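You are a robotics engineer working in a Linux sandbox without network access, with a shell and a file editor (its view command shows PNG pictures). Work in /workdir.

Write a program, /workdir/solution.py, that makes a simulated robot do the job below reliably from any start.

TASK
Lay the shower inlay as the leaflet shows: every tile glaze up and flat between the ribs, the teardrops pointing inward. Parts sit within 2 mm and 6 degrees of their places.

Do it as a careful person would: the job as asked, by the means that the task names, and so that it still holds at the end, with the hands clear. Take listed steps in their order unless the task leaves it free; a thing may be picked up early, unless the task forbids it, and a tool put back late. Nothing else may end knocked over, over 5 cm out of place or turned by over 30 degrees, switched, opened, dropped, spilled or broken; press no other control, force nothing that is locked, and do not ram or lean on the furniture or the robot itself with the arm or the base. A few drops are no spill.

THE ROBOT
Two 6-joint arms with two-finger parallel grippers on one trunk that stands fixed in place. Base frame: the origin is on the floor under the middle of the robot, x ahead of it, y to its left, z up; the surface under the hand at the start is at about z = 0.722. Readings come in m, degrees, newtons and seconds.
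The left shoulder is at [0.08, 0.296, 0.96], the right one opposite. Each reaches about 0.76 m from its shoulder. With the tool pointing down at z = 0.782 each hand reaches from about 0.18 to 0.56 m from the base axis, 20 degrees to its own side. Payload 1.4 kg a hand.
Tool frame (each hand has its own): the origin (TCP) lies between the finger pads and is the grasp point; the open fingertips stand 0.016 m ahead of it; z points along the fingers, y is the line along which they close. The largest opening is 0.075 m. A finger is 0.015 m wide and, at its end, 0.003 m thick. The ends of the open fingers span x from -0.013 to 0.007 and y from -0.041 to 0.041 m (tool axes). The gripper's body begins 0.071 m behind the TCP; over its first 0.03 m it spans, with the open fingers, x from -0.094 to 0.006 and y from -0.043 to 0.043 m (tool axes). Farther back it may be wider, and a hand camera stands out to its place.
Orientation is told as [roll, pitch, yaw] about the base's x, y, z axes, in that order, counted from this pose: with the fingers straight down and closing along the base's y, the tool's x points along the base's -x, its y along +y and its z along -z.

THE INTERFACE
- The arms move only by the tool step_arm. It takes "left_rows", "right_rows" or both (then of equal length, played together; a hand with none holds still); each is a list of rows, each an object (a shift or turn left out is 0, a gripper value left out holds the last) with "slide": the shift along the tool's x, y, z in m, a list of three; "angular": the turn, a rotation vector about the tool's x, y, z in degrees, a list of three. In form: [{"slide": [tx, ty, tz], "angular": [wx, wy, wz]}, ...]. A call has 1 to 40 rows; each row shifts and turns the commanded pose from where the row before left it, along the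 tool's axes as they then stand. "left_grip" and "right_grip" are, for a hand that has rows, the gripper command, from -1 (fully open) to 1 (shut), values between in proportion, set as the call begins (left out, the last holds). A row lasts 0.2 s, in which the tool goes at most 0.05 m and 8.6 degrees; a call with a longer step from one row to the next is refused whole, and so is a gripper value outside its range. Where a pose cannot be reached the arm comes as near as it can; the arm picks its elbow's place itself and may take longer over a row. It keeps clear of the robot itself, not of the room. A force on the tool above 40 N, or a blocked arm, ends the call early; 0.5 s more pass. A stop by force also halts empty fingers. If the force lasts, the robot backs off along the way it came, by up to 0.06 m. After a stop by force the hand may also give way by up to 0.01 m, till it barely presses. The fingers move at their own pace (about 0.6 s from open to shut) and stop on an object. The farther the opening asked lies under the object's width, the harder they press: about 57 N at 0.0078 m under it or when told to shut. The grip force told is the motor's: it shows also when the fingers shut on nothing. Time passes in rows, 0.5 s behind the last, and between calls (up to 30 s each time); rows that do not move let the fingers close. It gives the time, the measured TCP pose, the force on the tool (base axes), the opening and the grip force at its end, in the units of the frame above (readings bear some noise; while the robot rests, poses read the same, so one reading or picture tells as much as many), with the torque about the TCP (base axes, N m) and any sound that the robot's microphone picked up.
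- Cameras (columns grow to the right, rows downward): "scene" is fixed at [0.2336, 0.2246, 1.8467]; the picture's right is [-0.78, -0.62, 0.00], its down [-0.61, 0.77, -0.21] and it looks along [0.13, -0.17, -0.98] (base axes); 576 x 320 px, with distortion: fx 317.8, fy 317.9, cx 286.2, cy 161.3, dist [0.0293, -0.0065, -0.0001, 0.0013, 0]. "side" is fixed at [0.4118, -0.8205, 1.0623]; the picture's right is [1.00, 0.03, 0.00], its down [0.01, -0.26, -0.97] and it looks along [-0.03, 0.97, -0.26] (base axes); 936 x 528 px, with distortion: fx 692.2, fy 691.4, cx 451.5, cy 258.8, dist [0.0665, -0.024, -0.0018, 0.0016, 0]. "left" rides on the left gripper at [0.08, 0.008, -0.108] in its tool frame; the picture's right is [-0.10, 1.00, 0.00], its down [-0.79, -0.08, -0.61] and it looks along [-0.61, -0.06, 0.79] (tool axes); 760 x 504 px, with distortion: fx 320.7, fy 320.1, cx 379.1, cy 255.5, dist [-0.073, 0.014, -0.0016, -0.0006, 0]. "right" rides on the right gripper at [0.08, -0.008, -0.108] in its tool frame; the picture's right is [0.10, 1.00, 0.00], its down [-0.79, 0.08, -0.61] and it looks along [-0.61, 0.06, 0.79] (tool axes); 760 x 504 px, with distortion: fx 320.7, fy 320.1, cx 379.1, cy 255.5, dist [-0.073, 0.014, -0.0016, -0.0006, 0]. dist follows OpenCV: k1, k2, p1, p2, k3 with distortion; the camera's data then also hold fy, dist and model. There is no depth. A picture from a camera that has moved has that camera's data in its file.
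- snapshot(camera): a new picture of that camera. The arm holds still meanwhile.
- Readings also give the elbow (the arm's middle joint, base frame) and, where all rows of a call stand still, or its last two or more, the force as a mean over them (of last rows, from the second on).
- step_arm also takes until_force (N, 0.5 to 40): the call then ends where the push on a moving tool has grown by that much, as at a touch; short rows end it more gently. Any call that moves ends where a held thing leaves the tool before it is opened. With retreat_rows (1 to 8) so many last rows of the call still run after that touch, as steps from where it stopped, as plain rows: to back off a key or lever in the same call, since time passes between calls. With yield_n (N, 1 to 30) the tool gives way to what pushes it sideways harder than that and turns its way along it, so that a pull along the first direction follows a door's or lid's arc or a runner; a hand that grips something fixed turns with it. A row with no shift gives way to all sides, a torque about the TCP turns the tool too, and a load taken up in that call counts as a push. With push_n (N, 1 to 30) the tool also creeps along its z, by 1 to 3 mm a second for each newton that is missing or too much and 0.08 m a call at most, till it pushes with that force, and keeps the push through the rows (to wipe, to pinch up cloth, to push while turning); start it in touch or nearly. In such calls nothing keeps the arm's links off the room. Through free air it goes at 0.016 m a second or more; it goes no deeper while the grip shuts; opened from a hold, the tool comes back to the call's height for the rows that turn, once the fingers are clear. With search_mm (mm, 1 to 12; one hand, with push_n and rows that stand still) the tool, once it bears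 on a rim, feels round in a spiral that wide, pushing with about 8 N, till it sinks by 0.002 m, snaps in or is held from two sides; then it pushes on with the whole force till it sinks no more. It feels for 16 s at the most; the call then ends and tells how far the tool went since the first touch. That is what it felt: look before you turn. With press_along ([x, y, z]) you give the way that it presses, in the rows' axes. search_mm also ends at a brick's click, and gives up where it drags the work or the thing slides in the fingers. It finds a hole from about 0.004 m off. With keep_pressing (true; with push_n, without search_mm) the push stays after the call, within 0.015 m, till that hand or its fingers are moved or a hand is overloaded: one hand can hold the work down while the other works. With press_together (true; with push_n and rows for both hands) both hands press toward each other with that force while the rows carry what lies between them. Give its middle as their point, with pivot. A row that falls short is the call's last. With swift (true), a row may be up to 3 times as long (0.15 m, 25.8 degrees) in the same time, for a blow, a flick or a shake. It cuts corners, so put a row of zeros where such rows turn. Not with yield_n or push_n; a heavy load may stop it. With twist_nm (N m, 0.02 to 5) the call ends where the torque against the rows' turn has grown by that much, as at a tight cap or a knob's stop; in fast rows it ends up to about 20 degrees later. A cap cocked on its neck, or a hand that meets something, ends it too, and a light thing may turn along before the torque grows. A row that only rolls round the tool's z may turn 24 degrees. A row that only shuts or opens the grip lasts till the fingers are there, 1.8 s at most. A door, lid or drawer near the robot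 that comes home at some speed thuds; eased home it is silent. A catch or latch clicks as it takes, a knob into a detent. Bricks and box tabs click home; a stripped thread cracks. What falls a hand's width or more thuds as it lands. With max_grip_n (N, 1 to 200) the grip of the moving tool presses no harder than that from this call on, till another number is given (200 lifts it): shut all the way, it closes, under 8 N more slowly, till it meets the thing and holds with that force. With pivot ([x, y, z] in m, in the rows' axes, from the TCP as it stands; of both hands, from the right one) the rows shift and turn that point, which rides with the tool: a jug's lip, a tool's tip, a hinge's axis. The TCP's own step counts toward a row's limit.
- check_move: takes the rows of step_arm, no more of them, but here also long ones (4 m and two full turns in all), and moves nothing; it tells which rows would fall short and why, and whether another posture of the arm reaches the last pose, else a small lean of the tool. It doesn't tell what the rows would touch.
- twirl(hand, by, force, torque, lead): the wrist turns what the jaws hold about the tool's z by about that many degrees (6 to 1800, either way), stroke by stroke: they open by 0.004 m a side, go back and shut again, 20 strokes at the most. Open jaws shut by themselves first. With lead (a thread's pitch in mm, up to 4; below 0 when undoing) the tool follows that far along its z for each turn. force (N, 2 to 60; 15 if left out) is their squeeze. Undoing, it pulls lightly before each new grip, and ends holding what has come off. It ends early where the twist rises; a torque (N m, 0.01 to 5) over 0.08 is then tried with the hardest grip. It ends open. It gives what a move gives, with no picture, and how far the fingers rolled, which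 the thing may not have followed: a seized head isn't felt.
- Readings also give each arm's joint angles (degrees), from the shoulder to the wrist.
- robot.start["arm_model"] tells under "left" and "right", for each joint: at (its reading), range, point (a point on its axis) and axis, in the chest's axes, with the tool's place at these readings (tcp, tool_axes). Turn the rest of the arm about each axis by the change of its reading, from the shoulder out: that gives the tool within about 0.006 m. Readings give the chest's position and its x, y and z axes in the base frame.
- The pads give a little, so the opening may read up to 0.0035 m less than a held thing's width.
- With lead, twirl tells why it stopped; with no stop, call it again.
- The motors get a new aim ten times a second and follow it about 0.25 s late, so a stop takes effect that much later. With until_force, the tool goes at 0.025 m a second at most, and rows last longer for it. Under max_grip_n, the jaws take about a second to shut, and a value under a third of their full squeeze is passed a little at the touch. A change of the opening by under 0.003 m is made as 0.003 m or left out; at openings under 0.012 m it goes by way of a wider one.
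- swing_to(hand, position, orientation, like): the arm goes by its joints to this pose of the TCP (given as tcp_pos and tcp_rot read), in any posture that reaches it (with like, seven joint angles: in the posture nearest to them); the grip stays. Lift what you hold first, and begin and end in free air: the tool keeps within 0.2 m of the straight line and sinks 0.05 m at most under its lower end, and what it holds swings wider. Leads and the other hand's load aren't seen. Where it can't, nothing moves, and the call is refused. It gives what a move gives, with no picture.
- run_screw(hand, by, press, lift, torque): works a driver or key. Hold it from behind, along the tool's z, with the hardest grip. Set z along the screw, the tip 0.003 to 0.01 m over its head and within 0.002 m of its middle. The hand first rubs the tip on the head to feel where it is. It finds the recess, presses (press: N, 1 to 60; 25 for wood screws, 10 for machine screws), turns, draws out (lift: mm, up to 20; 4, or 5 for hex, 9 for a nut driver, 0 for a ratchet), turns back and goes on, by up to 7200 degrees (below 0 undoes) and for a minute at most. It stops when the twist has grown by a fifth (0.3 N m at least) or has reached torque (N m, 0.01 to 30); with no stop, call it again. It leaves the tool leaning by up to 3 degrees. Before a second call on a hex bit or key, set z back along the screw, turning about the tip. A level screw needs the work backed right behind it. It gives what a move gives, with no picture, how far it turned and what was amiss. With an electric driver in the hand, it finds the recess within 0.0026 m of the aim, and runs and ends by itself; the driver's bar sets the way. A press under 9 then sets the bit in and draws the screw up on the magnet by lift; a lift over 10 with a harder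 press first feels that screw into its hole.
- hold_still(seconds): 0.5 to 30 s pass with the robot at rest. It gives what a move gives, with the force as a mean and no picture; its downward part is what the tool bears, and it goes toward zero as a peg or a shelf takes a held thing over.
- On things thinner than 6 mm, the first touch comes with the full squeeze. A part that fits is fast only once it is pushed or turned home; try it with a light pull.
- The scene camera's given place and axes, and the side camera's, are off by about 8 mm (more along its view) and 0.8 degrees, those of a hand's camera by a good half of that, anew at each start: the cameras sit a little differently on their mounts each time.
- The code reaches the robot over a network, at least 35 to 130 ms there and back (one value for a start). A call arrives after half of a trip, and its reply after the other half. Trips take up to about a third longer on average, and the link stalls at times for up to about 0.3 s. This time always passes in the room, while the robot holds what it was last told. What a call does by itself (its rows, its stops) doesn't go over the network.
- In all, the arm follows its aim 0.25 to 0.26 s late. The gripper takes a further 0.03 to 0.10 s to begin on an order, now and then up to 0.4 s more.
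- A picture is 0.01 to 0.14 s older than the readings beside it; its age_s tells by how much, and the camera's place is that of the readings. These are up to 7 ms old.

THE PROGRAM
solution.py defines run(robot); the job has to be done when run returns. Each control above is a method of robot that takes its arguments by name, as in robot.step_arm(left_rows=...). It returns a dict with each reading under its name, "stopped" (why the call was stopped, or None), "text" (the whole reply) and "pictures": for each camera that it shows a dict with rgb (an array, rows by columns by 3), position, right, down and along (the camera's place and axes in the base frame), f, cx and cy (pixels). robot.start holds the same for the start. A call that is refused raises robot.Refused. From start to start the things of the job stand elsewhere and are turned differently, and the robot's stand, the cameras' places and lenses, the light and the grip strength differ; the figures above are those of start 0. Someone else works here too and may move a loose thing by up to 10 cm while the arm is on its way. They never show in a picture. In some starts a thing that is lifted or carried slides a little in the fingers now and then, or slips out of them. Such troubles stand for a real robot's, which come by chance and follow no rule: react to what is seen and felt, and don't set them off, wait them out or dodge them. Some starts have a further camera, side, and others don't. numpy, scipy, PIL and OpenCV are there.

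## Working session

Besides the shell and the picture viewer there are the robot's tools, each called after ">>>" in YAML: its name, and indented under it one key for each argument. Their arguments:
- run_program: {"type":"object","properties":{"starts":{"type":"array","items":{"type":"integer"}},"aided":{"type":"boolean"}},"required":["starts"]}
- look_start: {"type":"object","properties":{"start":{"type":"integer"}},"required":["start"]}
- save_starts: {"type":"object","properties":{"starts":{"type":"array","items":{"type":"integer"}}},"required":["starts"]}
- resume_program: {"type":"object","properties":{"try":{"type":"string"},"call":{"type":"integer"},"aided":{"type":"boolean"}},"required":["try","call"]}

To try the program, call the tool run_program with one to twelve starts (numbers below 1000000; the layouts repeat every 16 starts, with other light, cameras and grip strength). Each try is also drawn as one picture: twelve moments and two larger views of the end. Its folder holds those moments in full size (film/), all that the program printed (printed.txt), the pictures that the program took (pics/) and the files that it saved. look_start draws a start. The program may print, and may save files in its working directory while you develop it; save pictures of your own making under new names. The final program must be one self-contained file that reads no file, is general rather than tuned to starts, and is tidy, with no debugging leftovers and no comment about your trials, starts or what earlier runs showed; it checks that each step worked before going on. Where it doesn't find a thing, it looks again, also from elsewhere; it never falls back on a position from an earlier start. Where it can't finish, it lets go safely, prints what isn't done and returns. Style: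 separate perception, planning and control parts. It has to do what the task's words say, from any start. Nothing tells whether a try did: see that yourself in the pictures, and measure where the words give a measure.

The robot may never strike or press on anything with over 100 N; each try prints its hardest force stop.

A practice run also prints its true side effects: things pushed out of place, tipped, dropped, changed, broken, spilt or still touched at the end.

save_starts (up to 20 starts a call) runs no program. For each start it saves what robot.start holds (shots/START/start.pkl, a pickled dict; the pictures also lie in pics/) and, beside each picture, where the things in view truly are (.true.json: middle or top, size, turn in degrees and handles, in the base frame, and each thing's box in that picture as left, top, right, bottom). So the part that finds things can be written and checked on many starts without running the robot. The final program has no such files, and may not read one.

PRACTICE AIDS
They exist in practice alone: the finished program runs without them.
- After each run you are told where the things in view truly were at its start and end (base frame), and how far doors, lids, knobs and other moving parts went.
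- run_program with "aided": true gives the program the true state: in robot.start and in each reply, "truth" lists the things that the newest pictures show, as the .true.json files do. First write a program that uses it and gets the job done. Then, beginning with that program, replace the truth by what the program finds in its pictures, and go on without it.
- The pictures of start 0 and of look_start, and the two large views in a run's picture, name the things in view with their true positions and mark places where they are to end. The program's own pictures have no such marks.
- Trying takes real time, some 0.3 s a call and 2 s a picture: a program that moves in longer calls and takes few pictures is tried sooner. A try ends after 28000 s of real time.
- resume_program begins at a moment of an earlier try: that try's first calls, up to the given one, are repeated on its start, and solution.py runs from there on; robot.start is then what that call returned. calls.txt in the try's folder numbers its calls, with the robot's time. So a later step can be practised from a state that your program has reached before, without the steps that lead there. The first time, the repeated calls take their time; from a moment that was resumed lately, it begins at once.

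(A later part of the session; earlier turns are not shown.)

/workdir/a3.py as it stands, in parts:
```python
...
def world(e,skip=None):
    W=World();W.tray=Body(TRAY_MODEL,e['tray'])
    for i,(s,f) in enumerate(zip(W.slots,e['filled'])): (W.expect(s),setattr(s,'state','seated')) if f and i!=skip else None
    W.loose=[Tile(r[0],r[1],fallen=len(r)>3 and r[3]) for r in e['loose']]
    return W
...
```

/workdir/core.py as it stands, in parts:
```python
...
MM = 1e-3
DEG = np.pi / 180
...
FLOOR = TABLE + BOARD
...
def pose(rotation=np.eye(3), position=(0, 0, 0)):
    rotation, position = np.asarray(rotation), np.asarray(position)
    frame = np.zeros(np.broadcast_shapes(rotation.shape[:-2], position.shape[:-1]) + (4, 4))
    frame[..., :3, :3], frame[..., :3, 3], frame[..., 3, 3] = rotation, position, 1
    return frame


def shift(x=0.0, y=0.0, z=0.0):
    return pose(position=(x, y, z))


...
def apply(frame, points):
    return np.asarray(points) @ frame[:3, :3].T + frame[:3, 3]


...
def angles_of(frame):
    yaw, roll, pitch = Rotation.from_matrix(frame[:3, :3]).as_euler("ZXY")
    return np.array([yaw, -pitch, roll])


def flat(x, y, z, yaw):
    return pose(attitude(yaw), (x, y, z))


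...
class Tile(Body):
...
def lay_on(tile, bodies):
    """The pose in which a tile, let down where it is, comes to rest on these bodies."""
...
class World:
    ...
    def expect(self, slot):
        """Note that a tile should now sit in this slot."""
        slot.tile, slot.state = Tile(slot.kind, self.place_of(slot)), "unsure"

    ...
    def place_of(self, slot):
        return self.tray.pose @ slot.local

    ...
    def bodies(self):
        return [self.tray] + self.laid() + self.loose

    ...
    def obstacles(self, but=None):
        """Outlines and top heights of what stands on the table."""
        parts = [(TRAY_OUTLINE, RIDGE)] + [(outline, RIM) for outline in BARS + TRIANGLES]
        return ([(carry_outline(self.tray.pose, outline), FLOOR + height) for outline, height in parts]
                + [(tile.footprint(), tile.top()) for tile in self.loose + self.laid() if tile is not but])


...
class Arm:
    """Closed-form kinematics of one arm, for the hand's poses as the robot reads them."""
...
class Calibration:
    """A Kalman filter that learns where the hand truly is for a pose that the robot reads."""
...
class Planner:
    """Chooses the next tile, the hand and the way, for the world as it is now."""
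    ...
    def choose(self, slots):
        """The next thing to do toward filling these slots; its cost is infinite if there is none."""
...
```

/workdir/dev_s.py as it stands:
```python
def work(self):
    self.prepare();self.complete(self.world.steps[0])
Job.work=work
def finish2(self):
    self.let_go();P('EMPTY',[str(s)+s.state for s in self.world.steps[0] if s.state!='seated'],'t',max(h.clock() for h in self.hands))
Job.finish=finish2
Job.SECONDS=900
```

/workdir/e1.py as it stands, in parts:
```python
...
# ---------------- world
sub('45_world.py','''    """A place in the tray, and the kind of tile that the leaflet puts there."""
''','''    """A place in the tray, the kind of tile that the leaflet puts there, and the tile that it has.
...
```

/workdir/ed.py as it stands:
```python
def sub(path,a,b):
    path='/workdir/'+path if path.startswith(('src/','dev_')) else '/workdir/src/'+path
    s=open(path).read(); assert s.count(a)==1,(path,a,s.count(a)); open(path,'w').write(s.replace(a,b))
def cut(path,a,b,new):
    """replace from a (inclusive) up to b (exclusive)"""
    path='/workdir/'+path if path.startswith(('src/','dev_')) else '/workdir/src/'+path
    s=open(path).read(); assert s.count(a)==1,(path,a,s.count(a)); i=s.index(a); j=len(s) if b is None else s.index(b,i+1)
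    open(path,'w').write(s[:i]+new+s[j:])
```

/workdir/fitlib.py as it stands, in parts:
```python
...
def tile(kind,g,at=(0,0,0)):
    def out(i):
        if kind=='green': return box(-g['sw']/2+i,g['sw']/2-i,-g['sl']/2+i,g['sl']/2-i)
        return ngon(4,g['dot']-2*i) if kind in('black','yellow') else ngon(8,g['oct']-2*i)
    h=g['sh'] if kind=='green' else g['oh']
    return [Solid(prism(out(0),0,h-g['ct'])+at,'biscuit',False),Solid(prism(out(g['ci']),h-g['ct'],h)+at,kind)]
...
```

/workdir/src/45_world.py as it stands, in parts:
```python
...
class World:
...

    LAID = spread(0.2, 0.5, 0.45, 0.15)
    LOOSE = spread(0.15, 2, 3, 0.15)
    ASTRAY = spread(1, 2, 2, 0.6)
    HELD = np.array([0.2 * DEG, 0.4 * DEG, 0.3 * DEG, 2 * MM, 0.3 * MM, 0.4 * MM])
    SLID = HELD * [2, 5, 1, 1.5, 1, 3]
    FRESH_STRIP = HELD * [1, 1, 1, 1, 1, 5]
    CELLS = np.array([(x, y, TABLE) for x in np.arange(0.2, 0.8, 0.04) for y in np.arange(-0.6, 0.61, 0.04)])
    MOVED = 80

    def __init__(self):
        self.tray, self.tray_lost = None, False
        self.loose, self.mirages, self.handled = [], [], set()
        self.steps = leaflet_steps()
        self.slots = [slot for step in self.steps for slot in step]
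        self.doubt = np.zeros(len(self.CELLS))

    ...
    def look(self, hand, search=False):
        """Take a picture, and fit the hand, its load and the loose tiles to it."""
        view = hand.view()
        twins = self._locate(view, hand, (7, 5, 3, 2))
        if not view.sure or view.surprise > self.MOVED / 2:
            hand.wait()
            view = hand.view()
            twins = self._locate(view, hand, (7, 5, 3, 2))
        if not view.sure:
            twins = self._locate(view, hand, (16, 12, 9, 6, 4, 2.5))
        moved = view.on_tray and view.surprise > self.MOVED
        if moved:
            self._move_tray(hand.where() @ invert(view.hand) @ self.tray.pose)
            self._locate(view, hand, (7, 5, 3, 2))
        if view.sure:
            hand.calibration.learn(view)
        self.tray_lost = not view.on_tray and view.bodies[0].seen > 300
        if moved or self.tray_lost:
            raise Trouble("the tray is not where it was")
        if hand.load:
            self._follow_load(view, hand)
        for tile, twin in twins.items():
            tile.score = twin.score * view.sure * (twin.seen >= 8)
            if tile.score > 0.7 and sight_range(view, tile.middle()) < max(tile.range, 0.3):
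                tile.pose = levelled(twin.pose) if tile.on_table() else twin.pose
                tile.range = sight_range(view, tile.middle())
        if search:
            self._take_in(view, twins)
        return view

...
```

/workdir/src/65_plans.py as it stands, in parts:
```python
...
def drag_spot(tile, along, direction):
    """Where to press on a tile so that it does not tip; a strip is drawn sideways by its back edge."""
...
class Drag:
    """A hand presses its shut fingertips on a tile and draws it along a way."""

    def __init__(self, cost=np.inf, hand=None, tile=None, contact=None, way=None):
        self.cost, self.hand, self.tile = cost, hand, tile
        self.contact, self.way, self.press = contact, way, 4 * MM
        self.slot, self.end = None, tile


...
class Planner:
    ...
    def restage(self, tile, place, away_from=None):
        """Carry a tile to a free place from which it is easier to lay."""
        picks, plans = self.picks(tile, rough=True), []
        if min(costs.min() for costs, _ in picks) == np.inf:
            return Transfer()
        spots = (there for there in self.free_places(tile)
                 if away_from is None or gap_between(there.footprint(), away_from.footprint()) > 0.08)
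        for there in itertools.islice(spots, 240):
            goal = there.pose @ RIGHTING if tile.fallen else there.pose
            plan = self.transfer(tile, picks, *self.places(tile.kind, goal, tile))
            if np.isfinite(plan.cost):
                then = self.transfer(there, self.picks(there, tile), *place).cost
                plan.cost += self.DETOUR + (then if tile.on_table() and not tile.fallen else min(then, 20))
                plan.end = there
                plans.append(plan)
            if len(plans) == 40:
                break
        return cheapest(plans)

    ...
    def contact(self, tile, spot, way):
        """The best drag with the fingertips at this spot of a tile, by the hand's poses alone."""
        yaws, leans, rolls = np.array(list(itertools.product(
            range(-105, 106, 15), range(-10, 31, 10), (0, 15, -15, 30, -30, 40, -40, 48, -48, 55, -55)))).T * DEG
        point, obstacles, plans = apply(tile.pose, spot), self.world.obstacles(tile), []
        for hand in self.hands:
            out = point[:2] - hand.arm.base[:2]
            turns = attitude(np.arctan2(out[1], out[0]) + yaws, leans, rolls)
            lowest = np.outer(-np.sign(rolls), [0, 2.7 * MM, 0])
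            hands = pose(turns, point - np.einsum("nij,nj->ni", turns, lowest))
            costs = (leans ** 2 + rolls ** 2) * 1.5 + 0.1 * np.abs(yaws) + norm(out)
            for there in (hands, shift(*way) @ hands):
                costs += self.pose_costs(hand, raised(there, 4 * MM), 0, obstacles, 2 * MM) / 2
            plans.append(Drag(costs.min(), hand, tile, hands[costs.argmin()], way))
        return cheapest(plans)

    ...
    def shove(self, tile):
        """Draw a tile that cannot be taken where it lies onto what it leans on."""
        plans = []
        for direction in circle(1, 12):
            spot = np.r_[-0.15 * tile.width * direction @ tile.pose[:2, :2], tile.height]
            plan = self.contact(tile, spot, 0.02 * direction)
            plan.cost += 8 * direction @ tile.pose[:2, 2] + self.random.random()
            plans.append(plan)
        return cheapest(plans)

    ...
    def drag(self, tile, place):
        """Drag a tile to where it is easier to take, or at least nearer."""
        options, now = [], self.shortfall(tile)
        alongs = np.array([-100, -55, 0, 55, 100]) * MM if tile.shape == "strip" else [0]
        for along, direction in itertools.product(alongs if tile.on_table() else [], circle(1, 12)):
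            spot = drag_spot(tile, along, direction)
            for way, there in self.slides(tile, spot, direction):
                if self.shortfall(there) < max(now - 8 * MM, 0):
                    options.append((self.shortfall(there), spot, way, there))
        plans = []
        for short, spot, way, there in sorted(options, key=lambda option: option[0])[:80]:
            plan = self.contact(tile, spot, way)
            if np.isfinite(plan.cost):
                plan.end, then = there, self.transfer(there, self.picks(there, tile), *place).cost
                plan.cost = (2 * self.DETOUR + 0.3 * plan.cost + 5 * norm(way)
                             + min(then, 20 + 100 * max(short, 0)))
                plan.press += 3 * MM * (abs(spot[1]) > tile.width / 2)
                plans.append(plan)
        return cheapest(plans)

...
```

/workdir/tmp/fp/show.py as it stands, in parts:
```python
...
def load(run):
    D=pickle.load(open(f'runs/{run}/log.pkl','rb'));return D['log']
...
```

```bash
cd /workdir && cat e2.py; cat > f7.py <<'E'
from a3 import *
import pickle
class R:
    start=pickle.load(open('shots/15/start.pkl','rb'))
class H:
    def __init__(s,side):
        s.side=side;s.arm=Arm(R.start,side);s.calibration=Calibration(s.arm,flat(.33,.3 if side=='left' else -.3,.9,0));s.parked=True
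    def margin(s,h): return s.arm.margin(h)
hands=[H('left'),H('right')]
def show(p):
    if not np.isfinite(p.cost): return 'NO PLAN'
    if isinstance(p,Drag): return f'drag {p.hand.side} {p.cost:.1f} way {p.way/MM}'
    return f'take {p.hand.side} {p.cost:.1f} grasp {angles_of(p.grasp)/DEG} {(p.grasp[:3,3]/MM).round(1)} -> {p.slot or p.goal[:2,3]/MM}'
if __name__=='__main__':
  L=load('021_start31');e=L[44]
  for si in (0,1):
    for dx,dy in [(0,-4.5),(0,4.5),(0,2.2),(0,-2.2),(3,0)]:
        W=world(e);W.loose=[t for t in W.loose if t.kind!='green'];W.expect(W.slots[1-si]);W.slots[1-si].state='seated';s=W.slots[si];s.tile,s.state=None,'empty'
        t=Tile('green',W.place_of(s)@shift(dx*MM,dy*MM));t.pose=lay_on(t,W.bodies());W.loose.append(t)
        t0=time.time();p=Planner(W,hands).choose(W.steps[0]);print(si,dx,dy,(angles_of(t.pose)/DEG).round(0),round((t.pose[2,3]-FLOOR)/MM,1),show(p),f'{time.time()-t0:.0f}s')
E
python f7.py
```

```text
from ed import *
sub('65_plans.py','''        table = [[self.transfer(tile, picks, *place) if tile.kind == slot.kind and not tile.fallen
                  else Transfer() for slot, place in zip(slots, places)]
''','''        table = [[self.transfer(tile, picks, *place)
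                  if tile.kind == slot.kind and tile.kind in kinds and not tile.fallen
                  else Transfer() for slot, place in zip(slots, places)]
''')
# ---------------- hand
sub('70_hand.py','''        self.reply = robot.start
        self.aim = self.reading()
        self.calibration = Calibration(self.arm, self.aim)
        self.nominal_mount = invert(self.aim) @ camera_pose(robot.start["pictures"][side])
        self.mount = self.nominal_mount
''','''        self.wait()
        self.aim = self.reading()
        self.calibration = Calibration(self.arm, self.aim)
        self.mount = self.nominal_mount = invert(self.aim) @ camera_pose(self._picture())
''')
sub('70_hand.py','''    def view(self):
        picture = self.robot.snapshot(camera=self.side)["pictures"][self.side]
''','''    def clock(self):
        return self.reply["t"]

    def _picture(self):
        return self.robot.snapshot(camera=self.side)["pictures"][self.side]

    def view(self):
        picture = self._picture()
''')
# ---------------- skills
sub('80_skills.py','''        self.travel(hand, raised(tile.pose @ where, 45 * MM))
        self.world.look(hand, search=True)
''','''        self.travel(hand, raised(tile.pose @ where, 45 * MM))
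        self.world.look(hand, search=True)
        if tile in self.world.laid():
            return tile
''')
sub('80_skills.py','''            if tile.score < 0.45:
                raise Trouble("the tile is not where it was")
            error =''','''            if tile in self.world.loose and tile.score < 0.45:
                raise Trouble("the tile is not where it was")
            error =''')
sub('80_skills.py','''                    and norm(error[:3]) < 1.8 * DEG * slack or attempt == 5 or hand.blocked()):
                return
            hand.adjust(error * (1 if norm(error[3:]) > 3 * MM else 0.7), rest=1)
''','''                    and norm(error[:3]) < 1.8 * DEG * slack or attempt == 5 or hand.blocked()):
                break
            hand.adjust(error * (1 if norm(error[3:]) > 3 * MM else 0.7), rest=1)
        if norm(error[3:5]) > 6 * MM or abs(error[5]) > 4.5 * MM:
            raise Trouble("the fingers did not come to the tile")
''')
sub('80_skills.py','''        hand.set_opening(0, max_grip_n=self.SQUEEZE[tile.shape])
        if not hand.holds(tile):
            if hand.opening() < 3 * MM and tile.shape == "dot":
''','''        hand.set_opening(0, max_grip_n=self.SQUEEZE[tile.shape])
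        self.world.handled.add(tile.kind)
        if not hand.holds(tile):
            if hand.opening() < 3 * MM and tile.shape == "dot" and tile.on_table():
''')
sub('80_skills.py','''        for attempt in range(11):
            change = stage.correction(hand.load.pose, 1 + 0.06 * attempt)
            if change is None or attempt == 10 or hand.blocked():
                return change is None
''','''        if stage.push is not None and stage.push.any():
            hand.glide(stage.push)
            self.watch_load(hand)
        for attempt in range(11):
            change = stage.correction(hand.load.pose, 1 + 0.06 * attempt)
            if change is None or attempt == 10 or hand.blocked():
                return change is None or not by_sight
''')
sub('80_skills.py','''            if hand.opening() > 5 * MM:
                hand.adjust(np.r_[0, 0, 0, 0, 0, TABLE - hand.where()[2, 3]], until_force=8)
            self.world.dropped.add(hand.load.kind)
''','''            if hand.opening() > 5 * MM:
                hand.adjust(np.r_[0, 0, 0, 0, 0, TABLE - hand.where()[2, 3]], until_force=8)
''')
sub('80_skills.py','''        gap = (hand.where() - tile.pose @ where)[2, 3]
''','''        self.world.handled.add(tile.kind)
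        gap = (hand.where() - tile.pose @ where)[2, 3]
''')
# ---------------- job
cut('90_job.py','class Job:',None,'''class Job:
    """Works through the leaflet, one checked action at a time."""

    SECONDS = 5000

    def __init__(self, robot):
        self.hands = [Hand(robot, side) for side in ("left", "right")]
        self.world = World()
        self.planner = Planner(self.world, self.hands)
        self.worker = Worker(self.world, self.hands)

    def go_to_see(self, hand, point, distance, yaw, lean=0):
        self.worker.travel(hand, self.planner.viewpoint(hand, point, distance, yaw * DEG, lean * DEG))

    def measure_mount(self, hand):
        """Find the camera's seat on its hand from the fingers, against other backgrounds if need be."""
        self.worker.park(hand)
        results = []
        while len(results) < 3 and all(score < 0.6 for _, score in results):
            if results:
                hand.move(shift(0.04, -hand.sign * 0.06, -0.02) @ hand.where())
            views = []
            for opening in (WIDEST, 28 * MM):
                hand.set_opening(opening)
                views.append(hand.view())
            results.append(find_mount(views))
        hand.mount, _ = max(results, key=lambda result: result[1])
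        hand.set_opening(0, max_grip_n=10)

    def find_tray(self, hand):
        known = [] if self.world.tray is None else [self.world.tray.pose[:2, 3]] * 2
        points = known + [(0.44, 0.05), (0.44, 0.2), (0.44, -0.12), (0.55, 0.05), (0.33, 0.05)] * 2
        for point, yaw in zip(points, itertools.cycle((-60, -20, -85))):
            with suppress(Trouble):
                self.go_to_see(hand, np.r_[point, FLOOR], 0.3, hand.sign * yaw)
                if self.world.find_tray(hand):
                    return
        raise Trouble("the tray was not found")

    def prepare(self):
        """Measure each camera's seat, and each arm's errors against the tray; then find the tiles."""
        for hand in self.hands:
            self.measure_mount(hand)
        for hand in self.hands:
            self.find_tray(hand)
            for yaw, lean in ((-100, 0), (0, 15)):
                with suppress(Trouble):
                    self.go_to_see(hand, self.world.tray.pose[:3, 3], 0.2, hand.sign * yaw, lean)
                    self.world.look(hand, search=True)
        self.search(24)

    def search(self, looks):
        """Look round, each time from elsewhere, till every tile is accounted for."""
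        for _ in range(looks):
            if self.world.missing():
                with suppress(Trouble):
                    hand, where = self.planner.lookout()
                    self.worker.travel(hand, where)
                    self.world.look(hand, search=True)

    def carry(self, plan):
        """Take a tile and set it down; if it will not go where it should, put it aside."""
        hand = plan.hand
        self.worker.take(plan)
        for attempt in range(5):
            try:
                self.worker.set_down(plan)
                return plan
            except Trouble:
                hand.wait()
                if attempt == 4 or not hand.load or not hand.holds(hand.load):
                    raise
            if attempt >= 2:
                if plan.slot:
                    plan.slot.failures += 1
                plan = min((self.planner.aside(hand), plan), key=lambda plan: not np.isfinite(plan.cost))

    def act(self, plan):
        if isinstance(plan, Transfer):
            plan = self.carry(plan)
        elif plan.slot:
            plan.slot.nudges += 1
            plan.slot.state = "unsure"
            self.worker.drag(plan)
        else:
            self.world.lose(self.worker.drag(plan))
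        if plan.slot:
            plan.slot.nudges *= isinstance(plan, Drag)
            self.check(plan.hand, plan.slot, (0, 100, -100))
        else:
            self.world.suspect(plan.end.middle(), 0.05, 3)
            self.world.look(plan.hand, search=True)

    def check(self, hand, slot, turns):
        """See whether a tile sits in its slot; unless that is plain, turn the hand and look again."""
        self.world.expect(slot)
        seating = Seating(slot.kind, slot.tile.pose, self.world.bodies())
        for turn in turns:
            if turn:
                self.go_to_see(hand, slot.tile.middle(), 0.19, angles_of(hand.where())[0] / DEG + turn)
            seating.weigh(self.world.look(hand))
            if seating.is_plain():
                break
        self.world.judge(slot, seating)

    def advance(self, step):
        for slot in self.world.having("unsure"):
            self.check(self.worker.active(), slot, (30, 100, -100))
        self.search(6)
        if not all(slot.state == "seated" for slot in step):
            plan = self.planner.choose(step)
            if not np.isfinite(plan.cost):
                raise Trouble("no tile can be had")
            self.act(plan)

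    def complete(self, step):
        failures = 0
        while failures < 10 and self.has_time() and not all(slot.state == "seated" for slot in step):
            self.planner.whim = 0.7 * failures
            try:
                self.advance(step)
                failures = 0
            except Trouble:
                failures += 1
                self.let_go()

    def inspect(self):
        """Look over the whole inlay from two sides, and mark the tiles that need a closer look."""
        hand, slots = self.worker.active(), self.world.having("seated")
        seatings = [Seating(slot.kind, slot.tile.pose, self.world.bodies()) for slot in slots]
        for yaw in (-90, 0):
            self.go_to_see(hand, self.world.tray.pose[:3, 3], 0.21, hand.sign * yaw)
            view = self.world.look(hand)
            for seating in seatings:
                seating.weigh(view)
        for slot, seating in zip(slots, seatings):
            if not seating.is_there() or seating.lead() < -0.05:
                slot.state = "unsure"

    def has_time(self):
        return max(hand.clock() for hand in self.hands) < self.SECONDS

    def let_go(self):
        for hand in self.hands:
            with suppress(Trouble):
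                self.worker.let_go(hand)

    def work(self):
        self.prepare()
        for step in self.world.steps:
            self.complete(step)
        with suppress(Trouble):
            self.inspect()
        for step in self.world.steps:
            self.complete(step)

    def finish(self):
        """Leave the hands empty and clear, and tell what is not done."""
        self.let_go()
        for hand in self.hands:
            with suppress(Trouble):
                self.worker.park(hand)
        undone = [slot for slot in self.world.slots if slot.state != "seated"]
        for slot in undone:
            print(f"Not done: {slot} ({slot.state}).")
        if not undone:
            print("The inlay is laid.")


def run(robot):
    job = Job(robot)
    try:
        job.work()
    except Trouble as trouble:
        print(f"Stopped: {trouble}.")
    finally:
        job.finish()
''')
sub('00_head.py','''from collections import Counter
''','''from collections import Counter
from contextlib import suppress
''')
sub('80_skills.py','''    def park(self, hand):''','''    def active(self):
        return min(self.hands, key=lambda hand: hand.parked)

    def park(self, hand):''')
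sub('42_strays.py','''    def wrong_turn(self):''','''    def is_plain(self):
        return self.is_there() and self.lead() > 0.15 and not self.wrong_turn()

    def wrong_turn(self):''')
0 0 -4.5 [ 86.  -0. -47.] 5.7 drag left -4.1 way [20.  0.] 2s
0 0 4.5 [86.  0. 40.] 4.8 drag left -4.1 way [-20.   0.] 1s
0 0 2.2 [86. -0. 17.] 2.1 take left 10.9 grasp [180.  25.  26.] [76.1 -0.5  8.5] -> [570.87 471.66] 3s
0 0 -2.2 [ 86.   0. -40.] 4.7 take left 10.5 grasp [180.   5. -26.] [79.3  0.5  8.5] -> [570.87 471.66] 3s
0 3 0 [86.  2.  0.] 4.8 take left 5.6 grasp [180.   5.  15.] [79.3 -0.5  7.5] -> green tile at (94, 0) mm in the tray 3s
1 0 -4.5 [ 86.  -0. -40.] 4.7 drag left -4.5 way [20.  0.] 2s
1 0 4.5 [86.  0. 48.] 5.8 drag left -4.8 way [-17.32  10.  ] 2s
1 0 2.2 [86.  0. 40.] 4.8 take right 6.6 grasp [  0.  10. -26.] [-78.2  -0.5   8.5] -> [ 540.87 -308.34] 3s
1 0 -2.2 [ 86.  -0. -17.] 2.1 take right 6.6 grasp [-0.  5. 26.] [-79.3   0.5   8.5] -> [ 540.87 -308.34] 3s
1 3 0 [86.  2.  0.] 4.8 take left 0.5 grasp [180.  -5.   0.] [51.3 -0.   9.5] -> green tile at (-94, 0) mm in the tray 0s
```

```bash
cd /workdir && python - <<'E'
from ed import *
f='65_plans.py'
cut(f,'''            spot = np.r_[-0.15 * tile.width''','''            plans.append(plan)''','''            spot = drag_spot(tile, self.random.uniform(-0.04, 0.04), direction)
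            plan = self.contact(tile, spot, 0.02 * direction)
            plan.cost += 6 * np.clip(direction @ tile.pose[:2, 2], -0.2, 0.2) + 4 * self.random.random()
''')
sub(f,'''"""Draw a tile that cannot be taken where it lies onto what it leans on."""''','''"""Draw a tile that cannot be taken where it lies some way, best onto what it leans on."""''')
sub(f,'''                plan.press += 3 * MM * (abs(spot[1]) > tile.width / 2)
''','')
sub(f,'''            plans.append(Drag(costs.min(), hand, tile, hands[costs.argmin()], way))
''','''            plans.append(Drag(costs.min(), hand, tile, hands[costs.argmin()], way, press))
''')
sub(f,'''        point, obstacles, plans = apply(tile.pose, spot), self.world.obstacles(tile), []
''','''        point, obstacles, plans = apply(tile.pose, spot), self.world.obstacles(tile), []
        press = (7 if abs(spot[1]) > tile.width / 2 else 4) * MM
''')
sub(f,'''contact=None, way=None):
        self.cost, self.hand, self.tile = cost, hand, tile
        self.contact, self.way, self.press = contact, way, 4 * MM
''','''contact=None, way=None, press=None):
        self.cost, self.hand, self.tile = cost, hand, tile
        self.contact, self.way, self.press = contact, way, press
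''')
E
grep -B3 -A3 -n "TRAYMOVE\|tray is not" runs/021_start*/log.txt | cut -c1-190 | grep -v adjust | sed 's/runs.021_start//; s/.log.txt//' | head -70
```

```text
31-5-  #2 r sure11 s2 d[ 0.3  -0.27  0.18 -0.63  1.35  1.19] z72.2 e33 loose 7 missing {'yellow', 'white', 'black', 'blue', 'red'}
31-6-  #3 r sure11 s3 d[-0.17 -0.74 -0.14 -3.1  -1.44  0.87] z75.1 e30 loose 8 missing {'yellow', 'white', 'black', 'blue', 'red'}
31-7-  #4 r sure11 s9 d[ 0.7  -0.3  -0.09  0.19  3.   -0.23] z145.8 e33 loose 13 missing {'black', 'yellow', 'blue', 'red'}
31:8:TROUBLE the tray is not where it was
31-9-  #5 l sure11 s17 d[-0.33 -0.26  0.27  4.23 -4.74  0.12] z148.8 e35 loose 16 missing {'black', 'yellow', 'blue'}
31-10-  #6 l sure11 s23 d[ 0.15  1.57 -0.02 -3.07  1.17 -2.65] z95.6 e43 loose 16 missing {'black', 'yellow', 'blue'}
31-11-  #7 l sure10 s0 d[0.03 0.01 0.08 0.83 0.84 0.12] z150.9 e19 loose 18 missing {'black', 'blue'}
31-12-  #8 l sure11 s14 d[ 0.12  0.45  0.36 -1.59  5.6  -1.71] z135.2 e23 loose 18 missing {'black', 'blue'}
31-13-  #9 r sure11 s3 d[ 0.25 -0.06 -0.37  0.83 -0.29 -0.23] z139.6 e44 loose 19 missing {'black'}
31-14-  #10 r sure11 s1 d[ 0.02 -0.1  -0.13 -0.26  0.27 -0.08] z134.3 e28 loose 19 missing {'black'}
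31:15:TRAYMOVE [-10.08  -0.1   -1.54] [-0.25 -0.5   0.05]
31:16:TROUBLE the tray is not where it was
31-17-  #11 l sure11 s19 d[ 0.17 -0.27 -0.37  3.2   1.92 -0.84] z149.6 e59 loose 19 missing {'black'}
31-18-  #12 l sure11 s12 d[ 0.13 -0.19 -0.01  2.39  2.64 -0.25] z151.2 e54 loose 19 missing {'black'}
31-19-  #13 l sure11 s21 d[-0.14 -0.33 -0.16 -3.87 -1.3   0.16] z151.9 e57 loose 19 missing {'black'}
--
31-40-LOOSE black 0.367 -0.3524 8.4 0.51
31-41-TRAY 0.4904 0.0499 -4.23 missing set() looks 15
31-42-PLAN take green right 5.46 [660.3  -58.92 722.  ] [98.11 -0.    0.  ] grasp [  0.   5. -26.] [-49.3  -0.5   8.5] 27.2 green tile at (-94, 0) mm in the tray 10.7s 
31:43:TRAYMOVE [10.33  2.55  0.19] [-0.05  0.1   0.15]
31:44:TROUBLE the tray is not where it was
31-45-PLAN take green right 6.20 [660.3  -58.92 722.  ] [98.11 -0.    0.  ] grasp [  0.   5. -26.] [-64.3  -0.5   8.5] 27.2 green tile at (-94, 0) mm in the tray 10.0s 
31-46-  #15 r sure11 s8 d[-0.12  0.05 -0.05 -1.97  1.9  -0.51] z50.3 e19 loose 20 missing 
31-47-  #16 r sure11 s4 d[-0.05  0.09  0.15 -1.53  1.42  0.32] z23.6 e19
--
38-4-  #1 l sure11 s1 d[-0.25 -0.2  -0.1   0.37 -1.43  0.28] z87.2 e29 loose 8 missing {'white', 'black', 'blue', 'yellow', 'red'}
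38-5-  #2 r sure11 s2 d[-0.17  0.1   0.09  2.08  0.13  0.58] z69.2 e29 loose 9 missing {'white', 'black', 'blue', 'yellow', 'red'}
38-6-  #3 r sure11 s2 d[-0.22  0.07 -0.15 -1.13 -0.22  1.83] z79.1 e25 loose 10 missing {'white', 'black', 'blue', 'yellow', 'red'}
38:7:TROUBLE the tray is not where it was
38-8-  #4 l sure11 s7 d[-0.34  0.18 -0.18 -2.11 -2.03 -1.35] z141.4 e24 loose 10 missing {'white', 'black', 'blue', 'yellow', 'red'}
38-9-  #5 r sure10 s1 d[-0.01  0.01  0.14 -2.4   2.37  0.26] z149.8 e21 loose 14 missing {'white', 'black', 'blue', 'yellow', 'red'}
38-10-  #6 l sure11 s3 d[-0.07 -0.05  0.11  0.5   2.42 -0.51] z132.6 e24 loose 15 missing {'black', 'blue', 'yellow', 'red'}
--
40-84-  #33 l sure11 s1 d[-0.06  0.01  0.02 -0.23 -0.07 -0.29] z6.5 e41
40-85-  took 13.4 49.8 grip [54.07  0.    4.18] [-0.02 14.69 -0.09]
40:86:TRAYMOVE [11.18 -5.38  2.89] [-0.    0.17 -0.17]
40:87:TROUBLE the tray is not where it was
40:88:TRAYMOVE [-7.27  2.55 -0.17] [ 0.02 -0.37 -0.04]
40:89:TROUBLE the tray is not where it was
40-90-  #34 l sure11 s52 WAITED d[-0.05 -0.05 -0.02  2.22 -1.91 -0.6 ] z47.7 e26 load 0.93/110 g[53.4   0.08  7.3 ][-0.07 14.49 -0.09] w13.4
40-92-  #35 l sure11 s7 d[-0.17 -0.06  0.03  0.94 -0.89  0.19] z42.1 e26 load 0.80/109 g[53.4   0.08  7.3 ][-0.07 14.49 -0.09] w13.4
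```

```bash
cd /workdir && python - <<'E'
from ed import *
sub('45_world.py','MOVED = 80','MOVED = 160')
sub('45_world.py','view.surprise > self.MOVED / 2','view.surprise > self.MOVED / 4')
E
python build.py dev_common.py dev_s.py && python f7.py | cut -c1-120
```

```text
True 2687 lines
0 0 -4.5 [ 86.  -0. -47.] 5.7 drag left 1.5 way [ 0. 20.] 1s
0 0 4.5 [86.  0. 40.] 4.8 drag left 0.0 way [-10.    17.32] 1s
0 0 2.2 [86. -0. 17.] 2.1 take left 10.9 grasp [180.  25.  26.] [76.1 -0.5  8.5] -> [570.87 471.66] 3s
0 0 -2.2 [ 86.   0. -40.] 4.7 take left 10.5 grasp [180.   5. -26.] [79.3  0.5  8.5] -> [570.87 471.66] 3s
0 3 0 [86.  2.  0.] 4.8 take left 5.6 grasp [180.   5.  15.] [79.3 -0.5  7.5] -> green tile at (94, 0) mm in the tray 3s
1 0 -4.5 [ 86.  -0. -40.] 4.7 drag left 0.0 way [ 17.32 -10.  ] 2s
1 0 4.5 [86.  0. 48.] 5.8 drag left 0.0 way [-10.    17.32] 2s
1 0 2.2 [86.  0. 40.] 4.8 take right 6.6 grasp [  0.  10. -26.] [-78.2  -0.5   8.5] -> [ 540.87 -308.34] 3s
1 0 -2.2 [ 86.  -0. -17.] 2.1 take right 6.6 grasp [-0.  5. 26.] [-79.3   0.5   8.5] -> [ 540.87 -308.34] 3s
1 3 0 [86.  2.  0.] 4.8 take left 0.5 grasp [180.  -5.   0.] [51.3 -0.   9.5] -> green tile at (-94, 0) mm in the tray 0
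```

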